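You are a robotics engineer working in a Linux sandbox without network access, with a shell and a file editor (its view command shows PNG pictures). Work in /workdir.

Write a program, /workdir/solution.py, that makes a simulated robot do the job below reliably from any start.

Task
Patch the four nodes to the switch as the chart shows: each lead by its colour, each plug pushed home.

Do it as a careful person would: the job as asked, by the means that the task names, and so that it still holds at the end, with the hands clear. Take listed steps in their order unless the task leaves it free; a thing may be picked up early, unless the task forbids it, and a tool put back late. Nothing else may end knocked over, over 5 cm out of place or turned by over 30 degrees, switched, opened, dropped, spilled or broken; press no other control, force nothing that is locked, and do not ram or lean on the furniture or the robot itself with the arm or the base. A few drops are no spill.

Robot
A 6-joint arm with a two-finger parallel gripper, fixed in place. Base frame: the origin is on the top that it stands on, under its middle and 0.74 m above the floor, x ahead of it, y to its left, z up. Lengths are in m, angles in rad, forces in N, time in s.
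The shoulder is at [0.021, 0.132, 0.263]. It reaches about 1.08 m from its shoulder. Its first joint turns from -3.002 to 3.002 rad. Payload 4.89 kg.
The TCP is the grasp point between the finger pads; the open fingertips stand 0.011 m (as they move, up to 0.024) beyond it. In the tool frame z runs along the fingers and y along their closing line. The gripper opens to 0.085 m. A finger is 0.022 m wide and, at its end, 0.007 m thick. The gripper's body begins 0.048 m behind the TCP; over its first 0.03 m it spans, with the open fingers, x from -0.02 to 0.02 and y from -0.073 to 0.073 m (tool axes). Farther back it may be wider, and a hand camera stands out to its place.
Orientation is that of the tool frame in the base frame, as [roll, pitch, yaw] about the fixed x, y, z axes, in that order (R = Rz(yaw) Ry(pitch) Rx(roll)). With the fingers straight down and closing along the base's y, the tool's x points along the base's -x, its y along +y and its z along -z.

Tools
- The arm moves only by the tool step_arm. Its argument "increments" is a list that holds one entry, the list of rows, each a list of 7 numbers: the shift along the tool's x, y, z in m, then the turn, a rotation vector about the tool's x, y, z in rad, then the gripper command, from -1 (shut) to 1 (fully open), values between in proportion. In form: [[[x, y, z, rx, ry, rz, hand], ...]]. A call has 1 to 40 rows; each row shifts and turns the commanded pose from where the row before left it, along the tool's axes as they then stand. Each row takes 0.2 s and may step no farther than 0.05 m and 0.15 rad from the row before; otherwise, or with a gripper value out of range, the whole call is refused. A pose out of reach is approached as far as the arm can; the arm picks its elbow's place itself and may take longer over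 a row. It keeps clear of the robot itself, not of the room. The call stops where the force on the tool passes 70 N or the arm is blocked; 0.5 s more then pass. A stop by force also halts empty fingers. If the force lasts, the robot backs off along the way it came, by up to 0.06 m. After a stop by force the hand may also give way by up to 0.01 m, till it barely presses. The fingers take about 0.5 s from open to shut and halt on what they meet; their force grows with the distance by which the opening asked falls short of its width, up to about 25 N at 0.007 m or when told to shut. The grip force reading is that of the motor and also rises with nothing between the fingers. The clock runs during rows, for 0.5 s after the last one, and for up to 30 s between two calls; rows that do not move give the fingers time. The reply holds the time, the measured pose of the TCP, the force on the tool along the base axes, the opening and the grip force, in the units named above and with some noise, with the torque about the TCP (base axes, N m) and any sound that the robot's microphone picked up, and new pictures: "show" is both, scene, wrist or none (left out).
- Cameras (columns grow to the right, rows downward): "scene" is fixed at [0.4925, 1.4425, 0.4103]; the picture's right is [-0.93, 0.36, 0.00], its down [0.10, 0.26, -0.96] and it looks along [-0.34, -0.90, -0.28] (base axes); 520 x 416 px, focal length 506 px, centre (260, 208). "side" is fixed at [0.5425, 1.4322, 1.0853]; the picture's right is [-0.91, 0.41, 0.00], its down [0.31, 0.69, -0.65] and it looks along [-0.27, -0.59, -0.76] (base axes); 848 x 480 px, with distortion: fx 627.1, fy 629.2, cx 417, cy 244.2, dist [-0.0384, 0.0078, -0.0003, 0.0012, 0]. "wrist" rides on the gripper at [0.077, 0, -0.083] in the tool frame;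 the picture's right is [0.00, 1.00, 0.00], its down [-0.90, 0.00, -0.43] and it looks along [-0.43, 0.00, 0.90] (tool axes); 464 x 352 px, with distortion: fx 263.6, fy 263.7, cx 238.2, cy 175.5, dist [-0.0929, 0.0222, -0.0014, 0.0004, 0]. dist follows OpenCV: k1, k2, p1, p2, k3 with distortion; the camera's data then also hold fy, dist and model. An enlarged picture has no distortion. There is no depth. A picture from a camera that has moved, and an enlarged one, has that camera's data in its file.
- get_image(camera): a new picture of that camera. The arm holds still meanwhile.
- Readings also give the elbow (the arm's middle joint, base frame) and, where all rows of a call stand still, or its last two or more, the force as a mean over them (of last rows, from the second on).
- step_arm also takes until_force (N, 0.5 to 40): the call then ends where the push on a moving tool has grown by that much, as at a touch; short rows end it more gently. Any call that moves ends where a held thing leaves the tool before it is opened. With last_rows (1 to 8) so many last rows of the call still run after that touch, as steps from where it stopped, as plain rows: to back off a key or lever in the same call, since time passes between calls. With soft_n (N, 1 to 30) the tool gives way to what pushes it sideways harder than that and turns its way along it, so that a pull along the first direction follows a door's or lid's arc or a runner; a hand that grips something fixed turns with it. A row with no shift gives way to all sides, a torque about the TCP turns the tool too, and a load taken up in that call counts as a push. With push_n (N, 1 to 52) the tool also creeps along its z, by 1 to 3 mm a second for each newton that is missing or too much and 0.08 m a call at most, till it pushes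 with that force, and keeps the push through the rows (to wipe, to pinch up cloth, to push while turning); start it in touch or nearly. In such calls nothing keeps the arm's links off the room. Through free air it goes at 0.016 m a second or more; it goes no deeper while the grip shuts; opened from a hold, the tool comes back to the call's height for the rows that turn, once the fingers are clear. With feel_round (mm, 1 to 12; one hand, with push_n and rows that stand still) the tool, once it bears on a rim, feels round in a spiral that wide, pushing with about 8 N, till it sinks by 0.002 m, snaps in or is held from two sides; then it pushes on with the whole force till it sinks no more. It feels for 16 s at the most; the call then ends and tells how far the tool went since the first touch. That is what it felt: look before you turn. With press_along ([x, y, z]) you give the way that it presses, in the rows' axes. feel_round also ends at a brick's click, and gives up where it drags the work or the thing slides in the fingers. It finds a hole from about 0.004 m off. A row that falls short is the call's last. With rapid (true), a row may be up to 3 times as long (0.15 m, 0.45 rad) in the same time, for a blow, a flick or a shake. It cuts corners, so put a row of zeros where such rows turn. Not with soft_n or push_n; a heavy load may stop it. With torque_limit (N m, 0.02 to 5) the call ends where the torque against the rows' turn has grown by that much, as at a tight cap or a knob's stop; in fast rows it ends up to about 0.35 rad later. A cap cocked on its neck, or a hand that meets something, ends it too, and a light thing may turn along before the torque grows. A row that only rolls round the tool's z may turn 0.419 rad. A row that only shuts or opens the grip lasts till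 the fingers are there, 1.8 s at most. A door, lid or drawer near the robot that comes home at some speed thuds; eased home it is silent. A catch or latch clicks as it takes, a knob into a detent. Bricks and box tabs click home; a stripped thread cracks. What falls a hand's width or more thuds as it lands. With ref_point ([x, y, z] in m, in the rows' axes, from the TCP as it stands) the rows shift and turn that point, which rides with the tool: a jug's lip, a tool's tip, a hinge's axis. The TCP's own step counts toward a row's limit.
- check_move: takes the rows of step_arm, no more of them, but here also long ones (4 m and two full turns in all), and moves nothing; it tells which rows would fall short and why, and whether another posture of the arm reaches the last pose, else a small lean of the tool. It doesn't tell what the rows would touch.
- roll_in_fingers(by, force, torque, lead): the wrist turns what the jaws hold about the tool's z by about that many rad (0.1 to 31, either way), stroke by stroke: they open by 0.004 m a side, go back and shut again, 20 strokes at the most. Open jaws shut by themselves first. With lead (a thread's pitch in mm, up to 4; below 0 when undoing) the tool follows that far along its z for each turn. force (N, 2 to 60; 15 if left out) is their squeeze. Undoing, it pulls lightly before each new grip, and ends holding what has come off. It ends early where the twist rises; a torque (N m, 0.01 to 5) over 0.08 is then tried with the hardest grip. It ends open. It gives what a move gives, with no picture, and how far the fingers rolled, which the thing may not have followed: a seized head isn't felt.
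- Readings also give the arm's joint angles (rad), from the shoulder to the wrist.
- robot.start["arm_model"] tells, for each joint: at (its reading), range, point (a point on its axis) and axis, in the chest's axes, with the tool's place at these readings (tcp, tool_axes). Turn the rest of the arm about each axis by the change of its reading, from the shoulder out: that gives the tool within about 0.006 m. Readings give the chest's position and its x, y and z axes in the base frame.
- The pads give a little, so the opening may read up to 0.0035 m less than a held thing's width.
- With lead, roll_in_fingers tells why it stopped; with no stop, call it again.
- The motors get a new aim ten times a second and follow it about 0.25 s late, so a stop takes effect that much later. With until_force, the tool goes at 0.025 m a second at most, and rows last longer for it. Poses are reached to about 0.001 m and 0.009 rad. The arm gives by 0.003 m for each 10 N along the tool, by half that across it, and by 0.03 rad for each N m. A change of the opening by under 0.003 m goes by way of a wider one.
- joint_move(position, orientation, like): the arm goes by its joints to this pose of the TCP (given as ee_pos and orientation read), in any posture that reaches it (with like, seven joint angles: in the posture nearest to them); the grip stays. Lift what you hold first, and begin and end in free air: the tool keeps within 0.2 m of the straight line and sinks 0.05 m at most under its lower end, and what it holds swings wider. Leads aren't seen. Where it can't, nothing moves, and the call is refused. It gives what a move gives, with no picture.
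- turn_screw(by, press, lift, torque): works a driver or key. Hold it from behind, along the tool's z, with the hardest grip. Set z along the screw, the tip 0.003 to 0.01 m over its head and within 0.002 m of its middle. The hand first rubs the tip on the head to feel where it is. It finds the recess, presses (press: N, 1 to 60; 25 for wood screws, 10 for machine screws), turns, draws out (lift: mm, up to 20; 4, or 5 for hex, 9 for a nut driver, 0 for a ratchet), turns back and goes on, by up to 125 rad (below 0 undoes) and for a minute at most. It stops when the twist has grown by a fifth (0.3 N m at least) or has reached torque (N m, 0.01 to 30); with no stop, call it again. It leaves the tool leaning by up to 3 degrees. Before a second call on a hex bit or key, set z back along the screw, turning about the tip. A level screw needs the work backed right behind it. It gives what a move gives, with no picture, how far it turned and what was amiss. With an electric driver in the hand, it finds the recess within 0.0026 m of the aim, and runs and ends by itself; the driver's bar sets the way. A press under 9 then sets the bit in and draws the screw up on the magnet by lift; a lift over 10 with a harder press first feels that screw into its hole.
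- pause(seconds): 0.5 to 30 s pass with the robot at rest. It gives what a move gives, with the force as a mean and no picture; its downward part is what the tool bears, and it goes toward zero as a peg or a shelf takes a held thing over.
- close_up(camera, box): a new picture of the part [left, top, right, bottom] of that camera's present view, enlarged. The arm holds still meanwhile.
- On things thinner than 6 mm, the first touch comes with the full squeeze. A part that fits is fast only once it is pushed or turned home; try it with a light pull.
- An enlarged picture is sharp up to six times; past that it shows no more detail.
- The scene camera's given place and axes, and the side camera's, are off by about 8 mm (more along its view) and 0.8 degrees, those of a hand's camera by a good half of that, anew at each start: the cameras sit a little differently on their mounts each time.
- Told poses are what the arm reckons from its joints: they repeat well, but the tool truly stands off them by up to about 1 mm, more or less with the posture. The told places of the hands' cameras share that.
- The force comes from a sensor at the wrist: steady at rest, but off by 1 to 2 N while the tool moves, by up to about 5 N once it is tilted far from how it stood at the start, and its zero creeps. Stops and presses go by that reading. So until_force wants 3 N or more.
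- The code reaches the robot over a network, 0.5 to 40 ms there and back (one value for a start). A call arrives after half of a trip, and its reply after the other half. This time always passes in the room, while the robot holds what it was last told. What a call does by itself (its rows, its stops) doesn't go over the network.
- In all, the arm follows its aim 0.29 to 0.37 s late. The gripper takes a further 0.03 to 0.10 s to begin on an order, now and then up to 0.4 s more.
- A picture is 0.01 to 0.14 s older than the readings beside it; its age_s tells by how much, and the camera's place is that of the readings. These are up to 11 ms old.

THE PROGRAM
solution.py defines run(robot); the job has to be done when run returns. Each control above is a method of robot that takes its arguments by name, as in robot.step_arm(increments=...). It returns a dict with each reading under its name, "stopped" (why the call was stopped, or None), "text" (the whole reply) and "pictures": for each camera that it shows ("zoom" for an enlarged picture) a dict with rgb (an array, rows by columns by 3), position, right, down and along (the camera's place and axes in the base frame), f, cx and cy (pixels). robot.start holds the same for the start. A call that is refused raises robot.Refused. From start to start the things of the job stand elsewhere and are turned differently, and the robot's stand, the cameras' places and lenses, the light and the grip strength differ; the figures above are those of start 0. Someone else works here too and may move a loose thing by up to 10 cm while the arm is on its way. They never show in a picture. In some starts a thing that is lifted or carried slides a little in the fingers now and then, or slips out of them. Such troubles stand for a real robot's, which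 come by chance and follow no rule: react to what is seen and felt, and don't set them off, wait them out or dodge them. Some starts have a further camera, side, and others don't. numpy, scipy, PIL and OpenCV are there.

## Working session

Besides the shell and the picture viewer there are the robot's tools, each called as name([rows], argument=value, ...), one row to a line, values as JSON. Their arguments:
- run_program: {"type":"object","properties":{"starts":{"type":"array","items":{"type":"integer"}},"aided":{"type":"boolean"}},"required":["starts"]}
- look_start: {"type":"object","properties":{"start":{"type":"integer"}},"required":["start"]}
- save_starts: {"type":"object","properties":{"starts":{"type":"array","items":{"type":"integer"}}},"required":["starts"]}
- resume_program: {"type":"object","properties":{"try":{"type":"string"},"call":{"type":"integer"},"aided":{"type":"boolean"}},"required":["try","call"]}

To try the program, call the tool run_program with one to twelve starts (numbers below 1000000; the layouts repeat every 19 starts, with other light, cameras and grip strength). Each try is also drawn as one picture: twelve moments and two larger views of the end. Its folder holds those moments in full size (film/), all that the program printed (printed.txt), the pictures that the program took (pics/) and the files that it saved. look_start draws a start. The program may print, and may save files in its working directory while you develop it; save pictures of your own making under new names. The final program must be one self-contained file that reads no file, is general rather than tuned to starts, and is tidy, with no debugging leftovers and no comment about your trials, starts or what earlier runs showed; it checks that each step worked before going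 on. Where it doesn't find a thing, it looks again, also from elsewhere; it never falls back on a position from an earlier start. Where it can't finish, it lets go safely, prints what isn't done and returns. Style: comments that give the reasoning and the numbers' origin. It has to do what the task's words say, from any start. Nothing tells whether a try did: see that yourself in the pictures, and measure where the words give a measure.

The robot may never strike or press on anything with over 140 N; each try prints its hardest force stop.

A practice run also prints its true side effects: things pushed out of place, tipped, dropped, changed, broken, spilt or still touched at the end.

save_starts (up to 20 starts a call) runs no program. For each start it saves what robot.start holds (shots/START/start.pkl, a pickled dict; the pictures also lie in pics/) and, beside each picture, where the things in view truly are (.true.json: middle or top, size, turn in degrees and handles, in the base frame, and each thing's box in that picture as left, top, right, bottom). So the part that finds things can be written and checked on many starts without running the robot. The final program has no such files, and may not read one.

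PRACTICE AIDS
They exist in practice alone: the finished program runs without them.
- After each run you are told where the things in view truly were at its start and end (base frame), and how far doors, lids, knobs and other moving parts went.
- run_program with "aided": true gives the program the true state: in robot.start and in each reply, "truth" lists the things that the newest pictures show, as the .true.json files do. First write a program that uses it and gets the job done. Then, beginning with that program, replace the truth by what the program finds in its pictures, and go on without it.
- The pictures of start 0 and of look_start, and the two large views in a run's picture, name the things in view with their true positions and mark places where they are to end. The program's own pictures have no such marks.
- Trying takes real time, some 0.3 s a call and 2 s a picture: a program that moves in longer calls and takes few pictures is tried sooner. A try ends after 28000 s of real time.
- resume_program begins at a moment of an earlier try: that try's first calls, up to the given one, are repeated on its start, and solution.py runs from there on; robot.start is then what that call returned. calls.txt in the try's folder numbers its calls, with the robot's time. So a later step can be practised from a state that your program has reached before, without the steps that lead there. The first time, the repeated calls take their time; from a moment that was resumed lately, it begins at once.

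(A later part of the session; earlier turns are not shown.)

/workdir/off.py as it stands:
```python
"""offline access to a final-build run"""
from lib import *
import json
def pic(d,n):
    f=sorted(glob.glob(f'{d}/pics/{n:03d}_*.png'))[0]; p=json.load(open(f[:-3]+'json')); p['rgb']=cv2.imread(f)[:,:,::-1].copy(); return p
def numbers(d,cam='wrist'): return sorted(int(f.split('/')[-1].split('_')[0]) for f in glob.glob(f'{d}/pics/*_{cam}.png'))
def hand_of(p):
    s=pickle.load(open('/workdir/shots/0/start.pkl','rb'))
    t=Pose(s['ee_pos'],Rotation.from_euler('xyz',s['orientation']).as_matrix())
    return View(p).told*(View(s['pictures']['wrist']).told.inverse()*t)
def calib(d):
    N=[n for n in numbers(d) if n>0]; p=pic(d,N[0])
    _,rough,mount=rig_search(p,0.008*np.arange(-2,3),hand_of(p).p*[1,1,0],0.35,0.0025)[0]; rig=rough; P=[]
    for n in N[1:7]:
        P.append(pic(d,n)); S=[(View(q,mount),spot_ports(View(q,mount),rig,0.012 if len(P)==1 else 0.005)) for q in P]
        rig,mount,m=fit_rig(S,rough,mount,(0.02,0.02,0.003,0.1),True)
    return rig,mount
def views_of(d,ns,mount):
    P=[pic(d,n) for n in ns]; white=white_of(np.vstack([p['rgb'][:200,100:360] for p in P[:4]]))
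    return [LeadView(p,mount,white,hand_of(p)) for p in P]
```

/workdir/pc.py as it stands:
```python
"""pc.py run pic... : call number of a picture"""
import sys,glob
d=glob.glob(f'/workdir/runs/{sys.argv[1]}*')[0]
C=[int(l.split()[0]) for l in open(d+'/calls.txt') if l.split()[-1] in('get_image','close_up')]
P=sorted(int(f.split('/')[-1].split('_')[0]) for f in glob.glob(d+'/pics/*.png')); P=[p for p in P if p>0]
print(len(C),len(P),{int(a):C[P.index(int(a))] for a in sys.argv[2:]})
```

View /workdir/v/m.png

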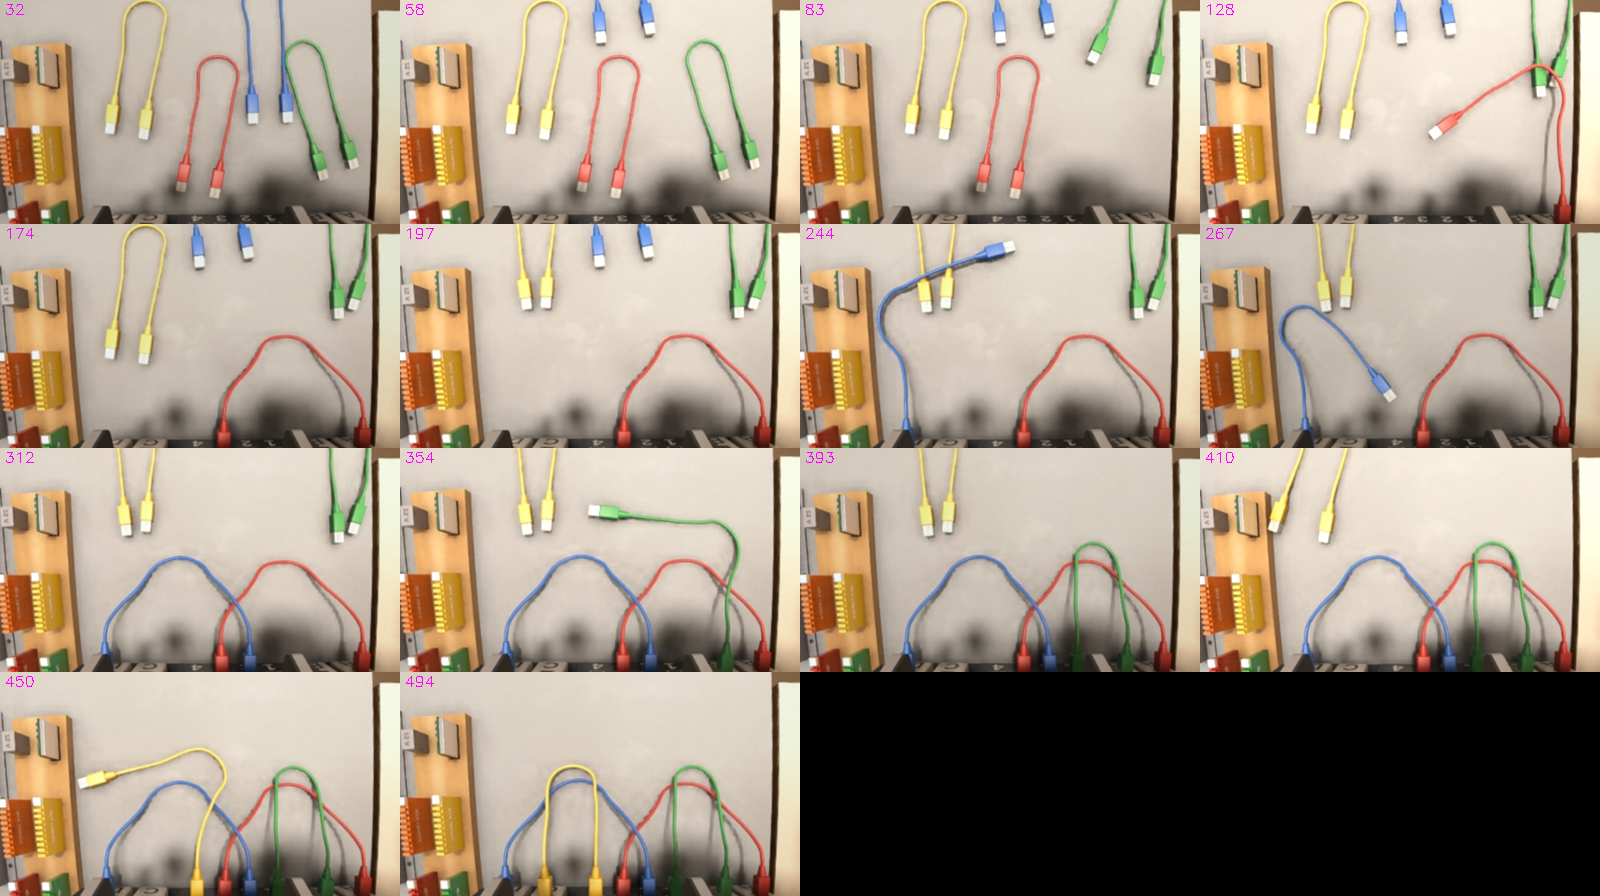

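```bash
cd /workdir; awk '{ if (NR>1 && ($1>=356 && $1<=380)) printf "%s:%s:%s ", $1,$2,$4 }' runs/028_start587/calls.txt; echo; python pc.py 028_start579 296 251; python pc.py 028_start587 393 410
```

```text
356:716.8:get_image 357:718.2:step_arm 358:718.2:get_image 359:723.9:step_arm 360:726.1:step_arm 361:726.1:get_image 362:726.2:close_up 363:727.3:step_arm 364:729.7:step_arm 365:730.5:step_arm 366:731.8:step_arm 367:733.4:step_arm 368:736.2:step_arm 369:736.2:get_image 370:737.7:step_arm 371:737.7:get_image 372:739.1:step_arm 373:739.1:get_image 374:740.5:step_arm 375:740.5:get_image 376:745.5:step_arm 377:747.8:step_arm 378:747.8:get_image 379:747.8:close_up 380:748.9:step_arm 
331 331 {296: 263, 251: 221}
109 109 {393: 358, 410: 375}
```

```bash
cd /workdir && md5sum solution.py old/final_028.py && wc -l src/* && cat mk.sh build.sh mkres2.py
```

```text
34d2caf2f80e2df77c48f3ba691abfa7  solution.py
34d2caf2f80e2df77c48f3ba691abfa7  old/final_028.py
  261 src/a_base.py
  190 src/b_rig.py
  347 src/c_leads.py
   69 src/d_chart.py
  141 src/e_grasp.py
  633 src/f_job.py
 1641 total
cd /workdir; cat src/[a-y]_*.py devlog.py > solution.py; python -c "import ast;ast.parse(open('solution.py').read())"
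cd /workdir; cat src/[a-y]_*.py | grep -v '#DBG' > solution.py; python -c "import ast;ast.parse(open('solution.py').read())"; python -m pyflakes solution.py 2>/dev/null; wc -l solution.py
"""mkres2.py run home [extra]: resume build for a run without log"""
import sys,os
from off import *
d=glob.glob(f'runs/{sys.argv[1]}*')[0]; rig,mount=calib(d)
s=open('resume.py').read().replace('@RIG@',f"{rig.p.tolist()}, {rig.R.tolist()}").replace('@MOUNT@',str(mount.tolist())).replace('@HOME@',repr(sys.argv[2]))
s=s.replace('@EXTRA@',os.environ.get('EXTRA','pass'))
os.system('sh /workdir/mk.sh'); open('/workdir/solution.py','a').write(s)
```

```bash
cd /workdir && cat src/f_job.py | sed -n 1,420p
```

```text
# ---------------------------------------------------------------- the job

NOSE = PLUG_END - BOOT[0]  # how deep a plug goes in
U_WIDTH = 0.045  # a free lead springs into a U with its plugs this far apart
HIGH, LOW = 0.29, 0.07  # carrying heights: with the whole lead off the bench, and just over the plugged cables
CLEAR = 0.085  # drawn back this far from a plug, the fingertips are over every cable
ON_SIDE = 0.0135  # half way between what the hand reads across a boot's width and across its height
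SNAG = 8  # N; a lead weighs next to nothing, and the rig begins to slide at about 18 N
# Hand stations (x, y, z, yaw, tilt in the rig's frame). No two share a y, or the parallel cables
# would seem to meet in the air.
SURVEY = [(0.06, -0.09, 0.19, 0, -0.35), (0.18, -0.03, 0.19, 0, -0.05),
          (0.18, 0.09, 0.19, 0, -0.05), (0.06, 0.04, 0.19, 0, -0.35)]
WIDE_SURVEY = [(0.10, 0.17, 0.19, 0, -0.35), (0.26, 0.05, 0.21, 0, -0.3),
               (0.26, -0.12, 0.21, 0, -0.3), (0.10, -0.20, 0.19, 0, -0.35)]


class Job:
    def __init__(self, robot):
        self.robot, self.arm = robot, Arm(robot)
        self.mount, self.white = np.zeros(6), np.ones(3)  # the hand camera's misplacement and colour cast
        self.rig, self.scene = Pose(), None
        self.hold = None  # the tool's pose in the frame of the plug that it holds, if it holds one
        self.wanted = {}  # port: colour
        self.home = set()  # ports whose plug has latched and stood a pull
        self.failures = dict.fromkeys(COLOURS, 0)
        self.laid = {colour: [] for colour in COLOURS}  # the places that each lead was moved to
        self.last_side = {}  # colour: on which side of the plug that was laid last the rest of the lead lies
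        self.askew = {}  # colour: the place of a plug that was felt not to lie flat
        self.tipped = dict.fromkeys(COLOURS, 0)  # how often that was felt

    # ------------------------------------------------------------ looking and getting about

    def picture(self, camera="wrist"):
        return self.robot.get_image(camera=camera)["pictures"][camera]

    def look(self):
        return View(self.picture(), self.mount)

    def enlarged(self, view, points, margin=12):
        """An enlarged picture of the part of the hand camera's present view that holds these points."""
        pixels = view.project(points).reshape(-1, 2)
        middle = (pixels.min(0) + pixels.max(0)) / 2
        half = view.size / 2 * np.clip(np.max((np.ptp(pixels, axis=0) + 2 * margin) / view.size), 1 / 6, 1)
        middle = np.clip(middle, half, view.size - half)
        box = [int(round(v)) for v in (*(middle - half), *(middle + half))]
        return self.robot.close_up(camera="wrist", box=box)["pictures"]["zoom"]

    def at_height(self, pose, height):
        return pose.shifted(UP * (self.rig.p[2] + height - pose.p[2]))

    def travel(self, goal, height=0.11):
        """Up, across at `height` over the bench or more, and down; big turns are made higher up where the arm can."""
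        arm = self.arm
        if np.linalg.norm(arm.aim.p - arm.pose.p) > 0.0015:  # a push or a stop has left the aim unknown
            arm.aim = arm.pose
        turning = np.linalg.norm(turn_between(arm.aim.R, goal.R)) > 1.3
        for level in (max(height, 0.15 * turning), height, 0.8 * height):
            ways = [self.at_height(pose, level) for pose in (arm.aim, goal) if pose.p[2] < self.rig.p[2] + level - 0.005]
            route = arm.route(ways + [goal])
            if route:
                if not arm.send(route) and (arm.reading["stopped"] or np.linalg.norm(arm.pose.p - goal.p) > 0.02):
                    raise Trouble("the arm was stopped on its way")
                return
        raise Trouble("a pose is out of reach")

    def visit(self, stations, height=0.11):
        """Goes to each station that it can, with the hand wide open, and yields there."""
        self.arm.set_opening(0.085)
        for x, y, z, yaw, tilt in stations:
            try:
                self.travel(self.rig * Pose((x, y, z), hand_axes(yaw, tilt)), height)
            except Trouble:
                print("  skip", x, y, z)  #DBG
                continue
            yield

    # ------------------------------------------------------------ the rig and the chart

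    def rig_candidates(self):
        """Where the rig may be: as the fixed cameras see it, and then as the hand's does on a sweep over the bench."""
        pictures = [self.picture(name) for name in self.robot.start["pictures"] if name != "wrist"]
        guesses = [guess[:2] for picture in pictures
                   for guess in rig_search(picture, (-0.02, 0, 0.02), (0, 0, 0), 1.15, 0.005)[:4]]
        agreed = [(sum(s for s, other in guesses if np.linalg.norm(other.p - pose.p) < 0.08
                       and other.R[:, 0] @ pose.R[:, 0] > 0.9) + 0.01 * score, pose) for score, pose in guesses]
        yield from (pose for score, pose in distinct(agreed)[:2] if score > 0.15)
        # The hand starts on the side of the work, so the sweep begins there and keeps to the half in front.
        first = heading(self.robot.start["ee_pos"])
        for bearing in dict.fromkeys(np.clip(first + np.sign(first) * np.array([0, 0.5, 1, 0.25, -0.5]), -1.5, 1.5)):
            self.rig = flat_pose(turn(bearing * UP) @ (0.65, 0, 0), bearing + np.pi)
            for _ in self.visit([(0.05, 0, 0.45, 0, 0)], height=0.35):
                guesses = rig_search(self.picture(), (-0.012, 0, 0.012), self.rig.p, 0.55, 0.004)
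                yield from (pose for score, pose, _ in guesses[:1] if score > 0.2)

    def find_rig(self):
        for guess in self.rig_candidates():
            self.rig = guess
            seen = self.rig_from_above()
            if seen and self.calibrate(seen):
                return
        raise Trouble("the switch wasn't found")

    def rig_from_above(self):
        """The rig's pose to a few mm, if it stands near where it is thought to be.

        It scores 0.45 or more, and other things under 0.3.
        """
        shifts, mount = ([0], self.mount) if self.scene else (0.008 * np.arange(-2, 3), np.zeros(6))
        for _ in self.visit([(0.06, 0, 0.33, 0, 0), (0.06, -0.12, 0.33, 0, 0), (0.12, 0.08, 0.33, 0, 0)], height=0.33):
            guesses = rig_search(self.picture(), shifts, self.rig.p, 0.35, 0.0025, mount)
            if guesses and guesses[0][0] > 0.3:
                _, rig, self.mount = guesses[0]
                return rig
        return None

    def calibrate(self, rough):
        """The free ports, seen from several sides, tell where the rig is, and at first also how the hand camera sits.

        If they don't show near `rough` or don't agree, nothing is changed and the answer is False.
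        """
        stations = [(0.12, 0, 0.19, 0, 0.8), (0.09, -0.05, 0.11, -0.6, 0.6), (0.09, 0.02, 0.11, 0.5, 0.6),
                    (0.09, 0, 0.09, 0, 0.9), (0.06, -0.06, 0.1, 0, TILT), (0.06, 0.06, 0.1, 0, TILT)]
        before, self.rig = (self.rig, self.mount), rough
        pictures, misses, first = [], [np.inf], self.scene is None
        for _ in self.visit(stations, height=0):
            pictures.append(self.picture())
            views = [View(picture, self.mount) for picture in pictures]
            sightings = [(view, spot_ports(view, self.rig, 0.005 if np.isfinite(misses[0]) else 0.012)) for view in views]
            if first and len(sightings[0][1]) < 4:
                break
            if any(spots for _, spots in sightings):
                loose = (0.02, 0.02, 0.003, 0.1) if first else (0.005, 0.005, 0.0001, 0.03)
                self.rig, self.mount, misses = fit_rig(sightings, rough, self.mount, loose, first)
        agreed = np.median(misses) < 0.0006
        if not agreed:
            self.rig, self.mount = before
        return agreed

    def track_rig(self, sightings, slack):
        """The rig stands loose, so it is followed by its free ports. False if none of them shows."""
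        if not any(spots for _, spots in sightings):
            return False
        rig = fit_rig(sightings, self.rig, self.mount, (0.002, 0.002, 0.0001, 0.012), False)[0]
        ends = [port_place("A"), port_place("D")]
        moved = np.linalg.norm(rig(ends) - self.rig(ends), axis=1).max()
        (moved > 0.0015 or not slack) and print("  rig", '/'.join(''.join(s) for _, s in sightings), (self.rig.local(rig(ends)) - ends)[:, :2].ravel() * 1000, end="")  #DBG
        if moved > slack:
            self.rig = rig
        return True

    def read_chart(self):
        """The chart stands on an easel behind the rig; if it has been moved, the whole picture is read instead."""
        sheet = self.rig(corners((-0.19, -0.15, 0.02), (-0.19, 0.15, 0.26)))
        stations = [(0.08, 0, 0.2, 0, 1.15), (0.12, -0.05, 0.22, 0, 1.3), (0.15, 0.05, 0.16, 0, 1.3), (0.2, 0, 0.25, 0, 1.2)]
        for _ in self.visit(stations):
            view = self.look()
            chart = read_chart(View(self.enlarged(view, sheet), self.mount)) or read_chart(view)
            if chart:
                self.wanted = {port: colour for colour, ports in chart.items() for port in ports}
                return
        raise Trouble("the chart couldn't be read")

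    # ------------------------------------------------------------ seeing the leads

    def bench_views(self, stations):
        shots = [(self.picture(), self.arm.pose) for _ in self.visit(stations)]
        if stations is SURVEY:
            if len(shots) < 2:
                raise Trouble("the bench can't be looked over")
            self.white = white_of(np.vstack([picture["rgb"][:200, 100:360] for picture, _ in shots]))  # mostly bench
        return [LeadView(picture, self.mount, self.white, hand) for picture, hand in shots]

    def survey(self):
        self.robot.tag = "survey"  #DBG
        views = self.bench_views(SURVEY)
        # From this far off the ports are found to about 1 mm, so smaller changes are left to the close look.
        if self.undone() and not self.track_rig([(view, spot_ports(view, self.rig, 0.008)) for view in views], 0.002):
            self.robot.tag = "lost"  #DBG
            rig = self.rig_from_above()
            print("  rig lost", rig and self.rig.local(rig.p) * 1000)  #DBG
            moved = rig and (np.linalg.norm(rig.p - self.rig.p) > 0.007 or abs(wrap(yaw_of(rig) - yaw_of(self.rig))) > 0.05)
            if moved and self.calibrate(rig):
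                self.robot.tag = "survey"  #DBG
                views = self.bench_views(SURVEY)
        latched = {port: self.wanted[port] for port in self.home}
        self.scene = Scene(views, self.rig, latched)
        # Look farther afield for a missing plug, and for more places to pinch a cable whose plugs won't be taken.
        if len(self.scene.ends) < len(PORTS) or any(self.failures[colour] % 4 == 2 for colour in self.undone()):
            self.robot.tag = "wide"  #DBG
            self.scene = Scene(views + self.bench_views(WIDE_SURVEY), self.rig, latched, wide=True)
        self.robot.scene(self.scene)  #DBG
        self.home &= set(self.scene.seated)

    # ------------------------------------------------------------ choosing what to do

    def ports_of(self, colour):
        """The lead's two ports, in the order of the rig's y."""
        return sorted((port for port in self.wanted if self.wanted[port] == colour), key=PORTS.get)

    def undone(self):
        return [colour for colour in COLOURS if not self.home.issuperset(self.ports_of(colour))]

    def urgency(self, colour):
        """A begun lead comes first, then the wide arches, so that the short loops lie on top of them.

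        A lead that keeps failing waits, since moving the others may free it; a begun one less readily,
        since further loops may cover its free plug.
        """
        (low, high), begun = self.ports_of(colour), colour in self.scene.seated.values()
        nearest = min((self.rig.local(plug.p)[0] for plug in self.scene.plugs[colour]), default=1)
        return self.failures[colour] // (8 if begun else 4), not begun, round(PORTS[low] - PORTS[high], 2), nearest

    def next_lead(self):
        """(colour of the lead to handle now, whether it is only to be laid out of another one's way)."""
        wanted = min(self.undone(), key=self.urgency)
        movable = [colour for colour, plugs in self.scene.plugs.items()
                   if plugs and not self.anchor(colour) and len(self.laid[colour]) < 3]
        blocker = None if self.anchor(wanted) else self.blocker(wanted, movable)
        colour = blocker or wanted
        for _ in movable:  # lifted from under another lead, it would flip that one over
            colour = next((upper for upper in movable if (upper, colour) in self.scene.piled), colour)
        return colour, bool(blocker) or colour != wanted

    def blocker(self, colour, movable):
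        """The outermost of the movable leads with a plug where this lead's loop will lie, if there is one."""
        low, high = (PORTS[port] for port in self.ports_of(colour))
        depth = 0.185 - 0.27 * (high - low)  # loops reach 0.16 m out over a span of 0.06, and 0.13 over 0.16
        places = [(self.rig.local(plug.p), other) for other in movable if other != colour for plug in self.scene.plugs[other]]
        inside = [(x, other) for (x, y, _), other in places if x < depth and low - 0.035 < y < high + 0.035]
        return max(inside)[1] if inside else None

    def takeable(self, colour):
        """The lead's loose plugs. Of crossed legs only the top one, laid last, may be lifted, or the cable coils."""
        plugs = self.scene.plugs[colour]
        on_top = [plug for plug in plugs if self.scene.side(colour, plug) == self.last_side.get(colour)]
        return on_top if on_top and len(self.laid[colour]) < 4 and self.scene.crossed(colour) else plugs

    def reachable(self, grasps, limit=np.inf, places=()):
        """The cheapest grasp that the arm gets to, and can take to these places.

        The wrist has to get there by the short way round, or it would wind up the cable on the way back.
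        """
        refused = []
        for grasp in grasps:
            if grasp.cost > limit:
                break
            if any(np.linalg.norm(grasp.tool.R - other.R) < 0.05 and np.linalg.norm(grasp.tool.p - other.p) < 0.01
                   for other in refused):
                continue
            ends = [grasp.tool] + [place * grasp.hold for place in places]
            if self.arm.can(*[pose for end in ends for pose in (drawn_back(end, CLEAR), end)]):
                return grasp
            refused.append(grasp.tool)
        return None

    def grasp_to_insert(self, colour, plug):
        """A clean grasp; the more often the lead was moved for one in vain, the less is asked."""
        if not self.lies_flat(colour, plug):
            return None
        return self.reachable(Room(self.scene, plug).boot_grasps(plug), CLEAN + 4 * len(self.laid[colour]))

    def lies_flat(self, colour, plug):
        return colour not in self.askew or np.linalg.norm(plug.p - self.askew[colour]) > 0.01

    def anchor(self, colour):
        """(port, side on which the other port is) if one end of the lead is plugged in, else None."""
        ends = zip(self.ports_of(colour), (1, -1))
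        return next(((port, side) for port, side in ends if self.scene.seated.get(port) == colour), None)

    def resting(self, port, side, depth, apart):
        """How the free plug lies, as measured, with the other one in this port and the cable bowed between them."""
        yaw = -side * min((7 + 510 * depth) * apart / 0.11, 75) * DEG
        return self.rig * flat_pose((depth, PORTS[port] + side * apart, BOOT[2]), yaw)

    def advance(self, colour, in_the_way):
        """Does one thing with this lead that brings the job nearer to its end."""
        free = [port for port in self.ports_of(colour) if port not in self.home]
        for port in free:
            if self.scene.seated.get(port) == colour:
                return self.push_again(colour, port)
        if not self.scene.plugs[colour]:
            raise Trouble(f"no free {colour} plug shows")
        if self.failures[colour] % 4 == 2:  # a third try in the same way would fail in the same way
            self.failures[colour] += 1
            return self.lay_elsewhere(colour, pinch_cost=-10)
        if in_the_way:
            return self.lay_elsewhere(colour)
        return self.second_plug(colour, free[0]) if len(free) == 1 else self.first_plug(colour)

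    def first_plug(self, colour):
        """Lays the lead down beside its port, then draws one plug away sideways, so that the other stays in the open.

        Carried straight in, the stiff cable would push the other plug up against the rig.
        """
        cleared, options = Room(self.scene, without=colour), []
        for plug in self.takeable(colour):
            grasp, side = self.grasp_to_insert(colour, plug), self.scene.side(colour, plug)
            port = self.ports_of(colour)[side < 0]
            for depth, aside in itertools.product((0.07, 0.10, 0.13), (0.035, 0.06)) if grasp else ():
                launch = self.rig * Pose((depth, PORTS[port] + aside * side, LOW))
                # Let down from on high, the other plug lands 0.02 to 0.08 m farther out and 0.075 to 0.1 m to its side.
                landings = [self.resting(port, side, depth + out, aside + beside)
                            for out in (0.02, 0.05, 0.08) for beside in (0.075, 0.1)]
                cost = grasp.cost + 100 * np.mean([cleared.crowding(plug_balls(landing)[:, :3]) for landing in landings])
                cost += 30 * self.against(plug, side, launch) + 20 * abs(depth - 0.09) - 20 * aside
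                cost += 60 * max(0, abs(self.rig.local(landings[-1].p)[1]) - RIG_HALF)  # the bench may end beside the rig
                options.append((cost, plug, grasp, port, side, launch))
        if not options:
            return self.lay_elsewhere(colour)
        _, plug, grasp, port, side, launch = min(options, key=lambda option: option[0])
        print("  first", colour, port, self.rig.local(launch.p) * 1000, ' '.join(f'{o[3]}:{o[0]:.0f}' for o in options))  #DBG
        self.pick(colour, plug, grasp)
        self.carry(*self.overhead(launch, side), launch)
        self.insert(colour, plug, port)

    def second_plug(self, colour, port):
        plug = self.scene.plugs[colour][0]
        grasp = self.grasp_to_insert(colour, plug)
        if grasp is None:
            return self.lay_elsewhere(colour)
        self.pick(colour, plug, grasp)
        self.carry(self.at_height(self.held(), LOW))
        self.insert(colour, plug, port)

    @staticmethod
    def against(plug, side, place):
        """How far the way to `place` leads towards the lead's other plug, which should rather trail behind."""
        return max(0, -side * place.local(plug.p)[1])

    def places_for(self, colour, plug):
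        """[(cost, pose)] of places to lay this plug, best first."""
        cleared = Room(self.scene, without=colour)
        if self.anchor(colour):
            # Within the cable's reach, where it can be taken well. The loop slopes down from the port, 36 mm up,
            # and tips the plug with it; 80 mm to the side, that is 24 degrees and the plug stays flat.
            places = [self.resting(*self.anchor(colour), depth, apart)
                      for depth in (0.06, 0.09, 0.12, 0.15) for apart in (0.08, 0.11, 0.14)]
            costs = [100 * cleared.crowding(plug_balls(place)[:, :3]) + 5 * (np.linalg.norm(place.p - plug.p) < 0.025)
                     + (0 if self.reachable(cleared.boot_grasps(place), CLEAN) else 15) for place in places]
        else:  # beyond the loops of the plugged leads, with room for its U
            side = self.scene.side(colour, plug)
            outline = np.array([(x, y * side, 0) for x in (-0.02, -0.01, 0, 0.01, 0.02, 0.06, 0.1, 0.14) for y in (0, U_WIDTH)])
            places = [self.rig * Pose((x, y - side * U_WIDTH / 2, BOOT[2]))
                      for x in (0.19, 0.215, 0.24) for y in np.linspace(-0.13, 0.13, 27)]
            costs = [100 * cleared.crowding(place(outline)) + 10 * np.linalg.norm(place.p - plug.p)
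                     + 30 * self.against(plug, side, place) for place in places]
        tried = [sum(np.linalg.norm(place.p - p) < 0.015 for p in self.laid[colour]) for place in places]
        return sorted(zip(np.array(costs) + 4 * np.array(tried), places), key=lambda option: option[0])

    def lay_elsewhere(self, colour, pinch_cost=4):
        """Moves a lead out of the way, or a plug to where it can be taken well.

        A pinched lead hangs straight down; it is let down aslant, so that its other plug lands beside the place.
        """
        options = []
        for plug in self.takeable(colour):
            room, places, side = Room(self.scene, plug), self.places_for(colour, plug), self.trailing_side(colour, plug)
            by_boot = room.boot_grasps(plug, to_insert=False) if self.lies_flat(colour, plug) else []
            for grasps, extra, slant in ((by_boot, 0, 0), (room.cable_grasps(plug), pinch_cost, 0.06 * side)):
                for cost, place in places[:16]:
                    landing = place.nudged([0, slant, 0, 0, 0, 0])
                    grasp = self.reachable(grasps, places=(landing, place))
                    if grasp:
                        options.append((grasp.cost + extra + cost, plug, grasp, side, landing, place))
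                        break
        if not options:
            self.laid[colour].append(self.rig.p)  # even a move that can't be made counts, so that less is asked next time
            raise Trouble(f"the {colour} lead can't be taken anywhere")
        _, plug, grasp, side, landing, place = min(options, key=lambda option: option[0])
        self.laid[colour].append(place.p)
        print("  lay", colour, self.rig.local(plug.p) * 1000, self.rig.local(place.p) * 1000, round(_, 1), grasp.by_cable)  #DBG
        self.pick(colour, plug, grasp)
        drawn_out = self.held().nudged([0.025, 0, 0.004, 0, 0, 0])
        if grasp.by_cable and self.arm.can(drawn_out * self.hold):  # the plug may lie under something
            self.carry(drawn_out)
        self.last_side[colour] = side
        self.carry(*self.overhead(landing, side), self.at_height(place, 0.04))
        self.let_go()

    def roll_over(self, colour, plug):
        """Lets a plug that is held on its side down at 55 degrees; from 41 on it tips onto its flat.

        The hand's knuckles then need 25 mm under the fingertips. If one way round didn't help, the other is tried.
        """
        room, anchor = Room(self.scene, plug), self.anchor(colour)
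        first = (anchor[1] if anchor else 1) * (-1) ** self.tipped[colour]  # back against the loop's slope
        for way_round, yaw, (_, place) in itertools.product((first, -first), (0, 45, -45), self.places_for(colour, plug)[:12]):
            place = place.nudged([0, 0, 0, 0, 0, yaw * DEG])
            rolled = self.at_height(place, 0.028).nudged([0, 0, 0, way_round * 55 * DEG, 0, 0])
            away = [self.at_height(rolled, 0.07) * self.hold, self.at_height(place, 0.11) * self.hold]
            clear = gaps(rolled * self.hold, 0.03, np.vstack([room.firm, room.things]))[0] > 0.01
            if clear and self.arm.can(self.at_height(self.held(), LOW) * self.hold, *away[::-1], rolled * self.hold):
                print("  roll", way_round, self.rig.local(place.p) * 1000)  #DBG
                self.carry(*self.overhead(place, self.trailing_side(colour, plug)), self.at_height(place, 0.11))
                self.carry(self.at_height(rolled, 0.07))
                self.carry(rolled)
                self.arm.open_to(0.03)
                self.hold = None
                self.arm.move(*away, step=0.02, either_way=False)
                return

    # ------------------------------------------------------------ handling a plug

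    def held(self):
        return self.arm.aim * self.hold.inverse()

    def trailing_side(self, colour, plug):
        return 0 if self.anchor(colour) else self.scene.side(colour, plug)

    def pick(self, colour, plug, grasp):
        """Checks from close by that the plug is still there, takes it, and checks the grip by its width."""
        arm, tool = self.arm, grasp.tool
        arm.set_opening(grasp.opening)
        self.travel(drawn_back(tool, CLEAR))
        if not arm.move(drawn_back(tool, 0.05), step=0.015, until_force=SNAG):
            raise Trouble(f"something is in the way over the {colour} plug")
        self.robot.tag = "above"  #DBG
        if not grasp.by_cable:
```

```bash
cd /workdir && cat src/f_job.py | sed -n 420,640p
```

```text
        if not grasp.by_cable:
            around = plug(corners((-0.03, -0.02, 0), (0.035, 0.02, 0)))
            view = LeadView(self.enlarged(self.look(), around), self.mount, self.white)
            lying = plug.p[2] < self.rig.p[2] + BOOT[2] + 0.001  # one picture gives no height, but the bench does
            others = [other for other in self.scene.plugs[colour] if other is not plug]
            seen, misfit = fit_plug([view], colour, plug, (0.003, 0.003, 0 if lying else 0.001, 0, 0.08, 0.1), others)
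            print("  above", plug.local(seen.p) * 1000, round(wrap(yaw_of(seen) - yaw_of(plug)) / DEG), round(pitch_of(seen) / DEG), round(misfit, 3), lying, end="")  #DBG
            if misfit > 0.45 or np.linalg.norm(seen.p - plug.p) > 0.007:
                raise Trouble(f"the {colour} plug isn't where it was")
            if misfit < 0.15:
                tool = seen * plug.inverse() * tool
                tool = tool.shifted(UP * max(0, self.rig.p[2] + 0.0008 - lowest(tool)))
        arm.move(drawn_back(tool, 0.04), step=0.01)
        play = (arm.aim.p - arm.pose.p) * [1, 1, 0]
        if not arm.move(tool.shifted(play), step=0.01, until_force=5) and arm.pose.p[2] > tool.p[2] + 0.002:
            raise Trouble(f"the fingers met something beside the {colour} plug")
        self.close_on(colour, plug, grasp, tool)

    def close_on(self, colour, plug, grasp, tool):
        """The hand reads about 0.0146 across a boot's width, 0.0125 across its height, 0.019 edge to edge and 0.003 on a cable.

        It shuts gently at first, because a boot that is squeezed edge to edge snaps over hard.
        """
        arm = self.arm
        if not grasp.by_cable:
            arm.open_to(0.015)
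            print("  gentle", arm.opening, end="")  #DBG
        if grasp.by_cable or arm.opening < 0.017:
            arm.open_to(0)
        print("  cost", round(grasp.cost, 1), "grip", arm.opening, arm.force)  #DBG
        self.hold = grasp.hold.shifted(grasp.hold.R @ tool.local(arm.pose.p) * [1, 0, 1])
        self.askew.pop(colour, None)
        if (0.0015 < arm.opening < 0.0055) if grasp.by_cable else (ON_SIDE <= arm.opening < 0.0162):
            return
        if grasp.by_cable or not 0.0115 < arm.opening < 0.0205:
            raise Trouble(f"the fingers didn't close on the {colour} lead as they should")
        # A lead mostly untwists by itself once it is moved by its cable or its other plug.
        self.tipped[colour] += 1
        if arm.opening < ON_SIDE and self.tipped[colour] > 1:
            self.roll_over(colour, plug)
        else:
            self.askew[colour] = plug.p
        raise Trouble(f"the {colour} plug didn't lie flat")

    def overhead(self, place, side):
        """Plug poses straight over here and over `place`: as high as may be, or low if the lead is plugged in (no `side`).

        Even from on high the other plug's nose trails on the bench, and it falls over to the side that it trails on.
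        So the last stretch must come from its `side`, or the lead would land crossed or twisted. After a
        long way against that side it also comes from farther out, since a mere turning back wouldn't swing it round.
        """
        stops, ways = [self.held(), place], []
        if side and side * place.local(stops[0].p)[1] < 0.025:
            stops.insert(1, place.nudged([0.5 * self.against(stops[0], side, place), side * 0.05, 0, 0, 0, 0]))
        for stop in stops:
            lifts = (self.at_height(stop, level) for level in np.arange(HIGH if side else LOW, 0.04, -0.025))
            ways += itertools.islice((lift for lift in lifts if self.arm.can(*[way * self.hold for way in ways + [lift]])), 1)
        print("  heights", [int(way.p[2] * 1000) for way in ways], end="")  #DBG
        return ways

    def carry(self, *ways):
        """Takes the held plug through these poses."""
        arrived = self.arm.move(*[pose * self.hold for pose in ways], step=0.02, either_way=False, until_force=SNAG)
        if self.arm.opening < 0.0015:
            raise Trouble("the lead slipped out of the fingers")
        if not arrived:
            raise Trouble("the lead was stopped on its way")

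    def line_up(self, colour, port, touched):
        """Looks at the port and at the plug in the fingers, which may have slid.

        The picture is ten times less sure along its line of sight than across it, unless the nose
        has `touched` the rig and so told how far it stands out.
        """
        self.carry(seat(self.rig, port, NOSE + 0.02))
        self.robot.tag = "hover" + port  #DBG
        view, plug = self.look(), self.arm.pose * self.hold.inverse()
        close = LeadView(self.enlarged(view, np.vstack([plug(CONE_SHAPE), self.rig(port_place(port) + 0.012 * UP)]), 16),
                         self.mount, self.white, slack=8)
        self.track_rig([(view, spot_ports(view, self.rig, 0.008)), (close, spot_ports(close, self.rig, 0.004, 0.0095))], 0)
        # The pads mirror the plug's colour, and the boot's top mirrors the hand.
        for low, high in (((-0.016, 0.0052, -0.006), (0.013, 0.012, 0.006)), ((-0.016, -0.012, -0.006), (0.013, -0.0052, 0.006)),
                          ((-0.0075, -0.012, 0.006), (0.009, 0.012, 0.006))):
            close.mask_out(plug(corners(low, high)))
        seen, misfit = fit_plug([close], colour, plug, (0.0003 if touched else 0.005, 0.001, 0.005, 0, 0.2, 0))
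        shift, pitch = plug.local(seen.p), pitch_of(plug) - pitch_of(seen)
        sight = plug.local(close.camera.p) / np.linalg.norm(plug.local(close.camera.p))
        along = (shift @ sight) * sight * (not touched)
        print("  hover", port, shift * 1000, round(-pitch / DEG, 1), round(misfit, 3), "across %.1f" % (1000 * np.linalg.norm((shift - along)[::2])))  #DBG
        if misfit > 0.08:
            return
        if np.linalg.norm((shift - along)[::2]) < 0.001 and abs(pitch) < 6 * DEG:
            self.hold = self.hold.shifted(-shift * [0, 1, 0])  # only the jaws' own lopsidedness
        else:
            self.hold = plug.nudged([*(shift - along / 2), 0, pitch, 0]).inverse() * self.arm.pose

    def insert(self, colour, plug, port):
        """Brings the held plug, which lay at `plug`, home."""
        above = seat(self.rig, port, 0.055).shifted((LOW - PORT_HEIGHT) * UP)
        self.carry(above)
        for attempt in range(3):
            if self.arm.opening < ON_SIDE:  # gripped aslant, it seemed wider till it was jolted square
                self.tipped[colour] += 1
                self.carry(seat(self.rig, port, 0.055), above)
                self.roll_over(colour, plug)
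                raise Trouble(f"the {colour} plug was on its side in the fingers")
            self.line_up(colour, port, touched=attempt > 0)
            if gaps(seat(self.rig, port) * self.hold, 0.02, rig_balls(self.rig))[0] < 0:
                raise Trouble(f"the {colour} plug sits too badly in the fingers to be pushed home")
            mouth = seat(self.rig, port, NOSE + 0.004)
            self.carry(mouth)
            self.arm.settle_at(mouth * self.hold)
            if self.push_home(port):
                return
        raise Trouble(f"the {colour} plug doesn't go into port {port}")

    def push_home(self, port):
        """Pushes in small steps till the latch snaps, tries it with a pull and lets go. False if it isn't fast.

        As measured: the nose slides in under 5 N, the latch begins to bear 6 mm from home and snaps at 10 to 13 N.
        """
        arm, out = self.arm, self.rig.R[:, 0]
        unloaded = arm.force

        def state():
            return (arm.force - unloaded) @ out, (arm.pose.p - (seat(self.rig, port) * self.hold).p) @ out

        push, felt, snapped = 0.0, False, False
        log = []  #DBG
        for _ in range(18):
            # The arm gives 0.4 mm per N, so a step of 1.5 mm adds under 4 N.
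            arm.shift(-out * (0.003 if push < 3.5 else 0.0015), step=0.003, rest=2)
            (push, to_go), snapped = state(), "snap" in arm.reading["text"]
            log.append(f"{to_go * 1000:.0f}/{push:.0f}")  #DBG
            on_rim = push > 6.5 and to_go > NOSE - 0.003
            if snapped or push > 17 or to_go < -0.005 or (on_rim and felt):
                break
            if on_rim:
                self.hold, felt = self.hold.shifted([to_go - NOSE, 0, 0]), True
                arm.send([], rest=2, push_n=7, feel_round=4, press_along=(-out @ arm.aim.R).tolist())
                log.append("feel")  #DBG
        print("  push", *log, snapped, self.rig.R.T @ (arm.pose.p - (seat(self.rig, port) * self.hold).p) * 1000, end="")  #DBG
        deepest = to_go
        for _ in range(10):  # a loose plug slides out under 4 N
            arm.shift(out * (0.001 + 0.0004 * max(push - 1, 0)), rest=2)
            push, to_go = state()
            if push < -4.5 or to_go > deepest + 0.004:
                break
        print(" pull", round(push, 1), round((to_go - deepest) * 1000, 1))  #DBG
        if push > -4.5 or to_go > deepest + (0.003 if snapped else 0.0012):
            return False
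        arm.shift(-out * 0.0015)
        self.home.add(port)
        self.release(0.020)
        return True

    def push_again(self, colour, port):
        """Takes a plug that sits in its port but isn't known to be fast, and pushes it home."""
        plug, hold = seat(self.rig, port, 0.003), hold_on(0.003, TILT)
        self.pick(colour, plug, Grasp(0, plug * hold, 0.021, hold))
        if not self.push_home(port):
            self.insert(colour, plug, port)

    def release(self, opening):
        self.arm.open_to(opening)
        self.hold = None
        self.arm.shift(-0.07 * self.arm.aim.R[:, 2], step=0.02)

    def let_go(self):
        """Sets down what the fingers hold, clear of the rig, and lifts the hand away, upright."""
        arm = self.arm
        if self.hold and arm.opening > 0.0015 and lowest(arm.pose) > self.rig.p[2] + 0.006:
            arm.shift(self.rig.R[:, 0] * max(0, 0.07 - self.rig.local(arm.pose.p)[0]), until_force=4)
            arm.shift(UP * (self.rig.p[2] + 0.002 - lowest(arm.pose)), until_force=4)
        if self.hold or lowest(arm.pose) < self.rig.p[2] + LOW:
            self.release(arm.opening + (0.007 if self.hold else 0))
        if arm.aim.R[2, 2] > -np.cos(35 * DEG):
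            upright = Pose(arm.aim.p + 0.05 * UP, hand_axes(yaw_of(arm.aim), 0))
            arm.send(arm.line(arm.aim, upright, 0.02), until_force=15)

    def patch(self):
        """Looks anew before each step, since a lead that is moved drags on the others."""
        for _ in range(45):
            self.survey()
            if not self.undone():
                return
            colour, in_the_way = self.next_lead()
            print("  next", colour, in_the_way, self.scene.piled or "", [c for c in COLOURS if self.scene.crossed(c)] or "")  #DBG
            try:
                self.advance(colour, in_the_way)
            except Trouble as trouble:
                print(f"{trouble}; looking again")
                self.failures[colour] += 1
                self.let_go()
                self.robot.trouble()  #DBG


def run(robot):
    robot = Tap(robot)  #DBG
    job = Job(robot)
    robot.job = job  #DBG
    try:
        job.find_rig()
        job.read_chart()
        job.patch()
    except Exception as trouble:  # whatever went wrong, the hand must not be left holding a lead
        print(f"Stopped: {trouble}")
        import traceback; traceback.print_exc()  #DBG
        with contextlib.suppress(Trouble):
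            job.let_go()
    finally:  #DBG
        robot.dump()  #DBG
    missing = [port for port in PORTS if port not in job.home]
    print("Not patched: " + ", ".join(missing) if missing else "All four leads are patched and latched.")
```

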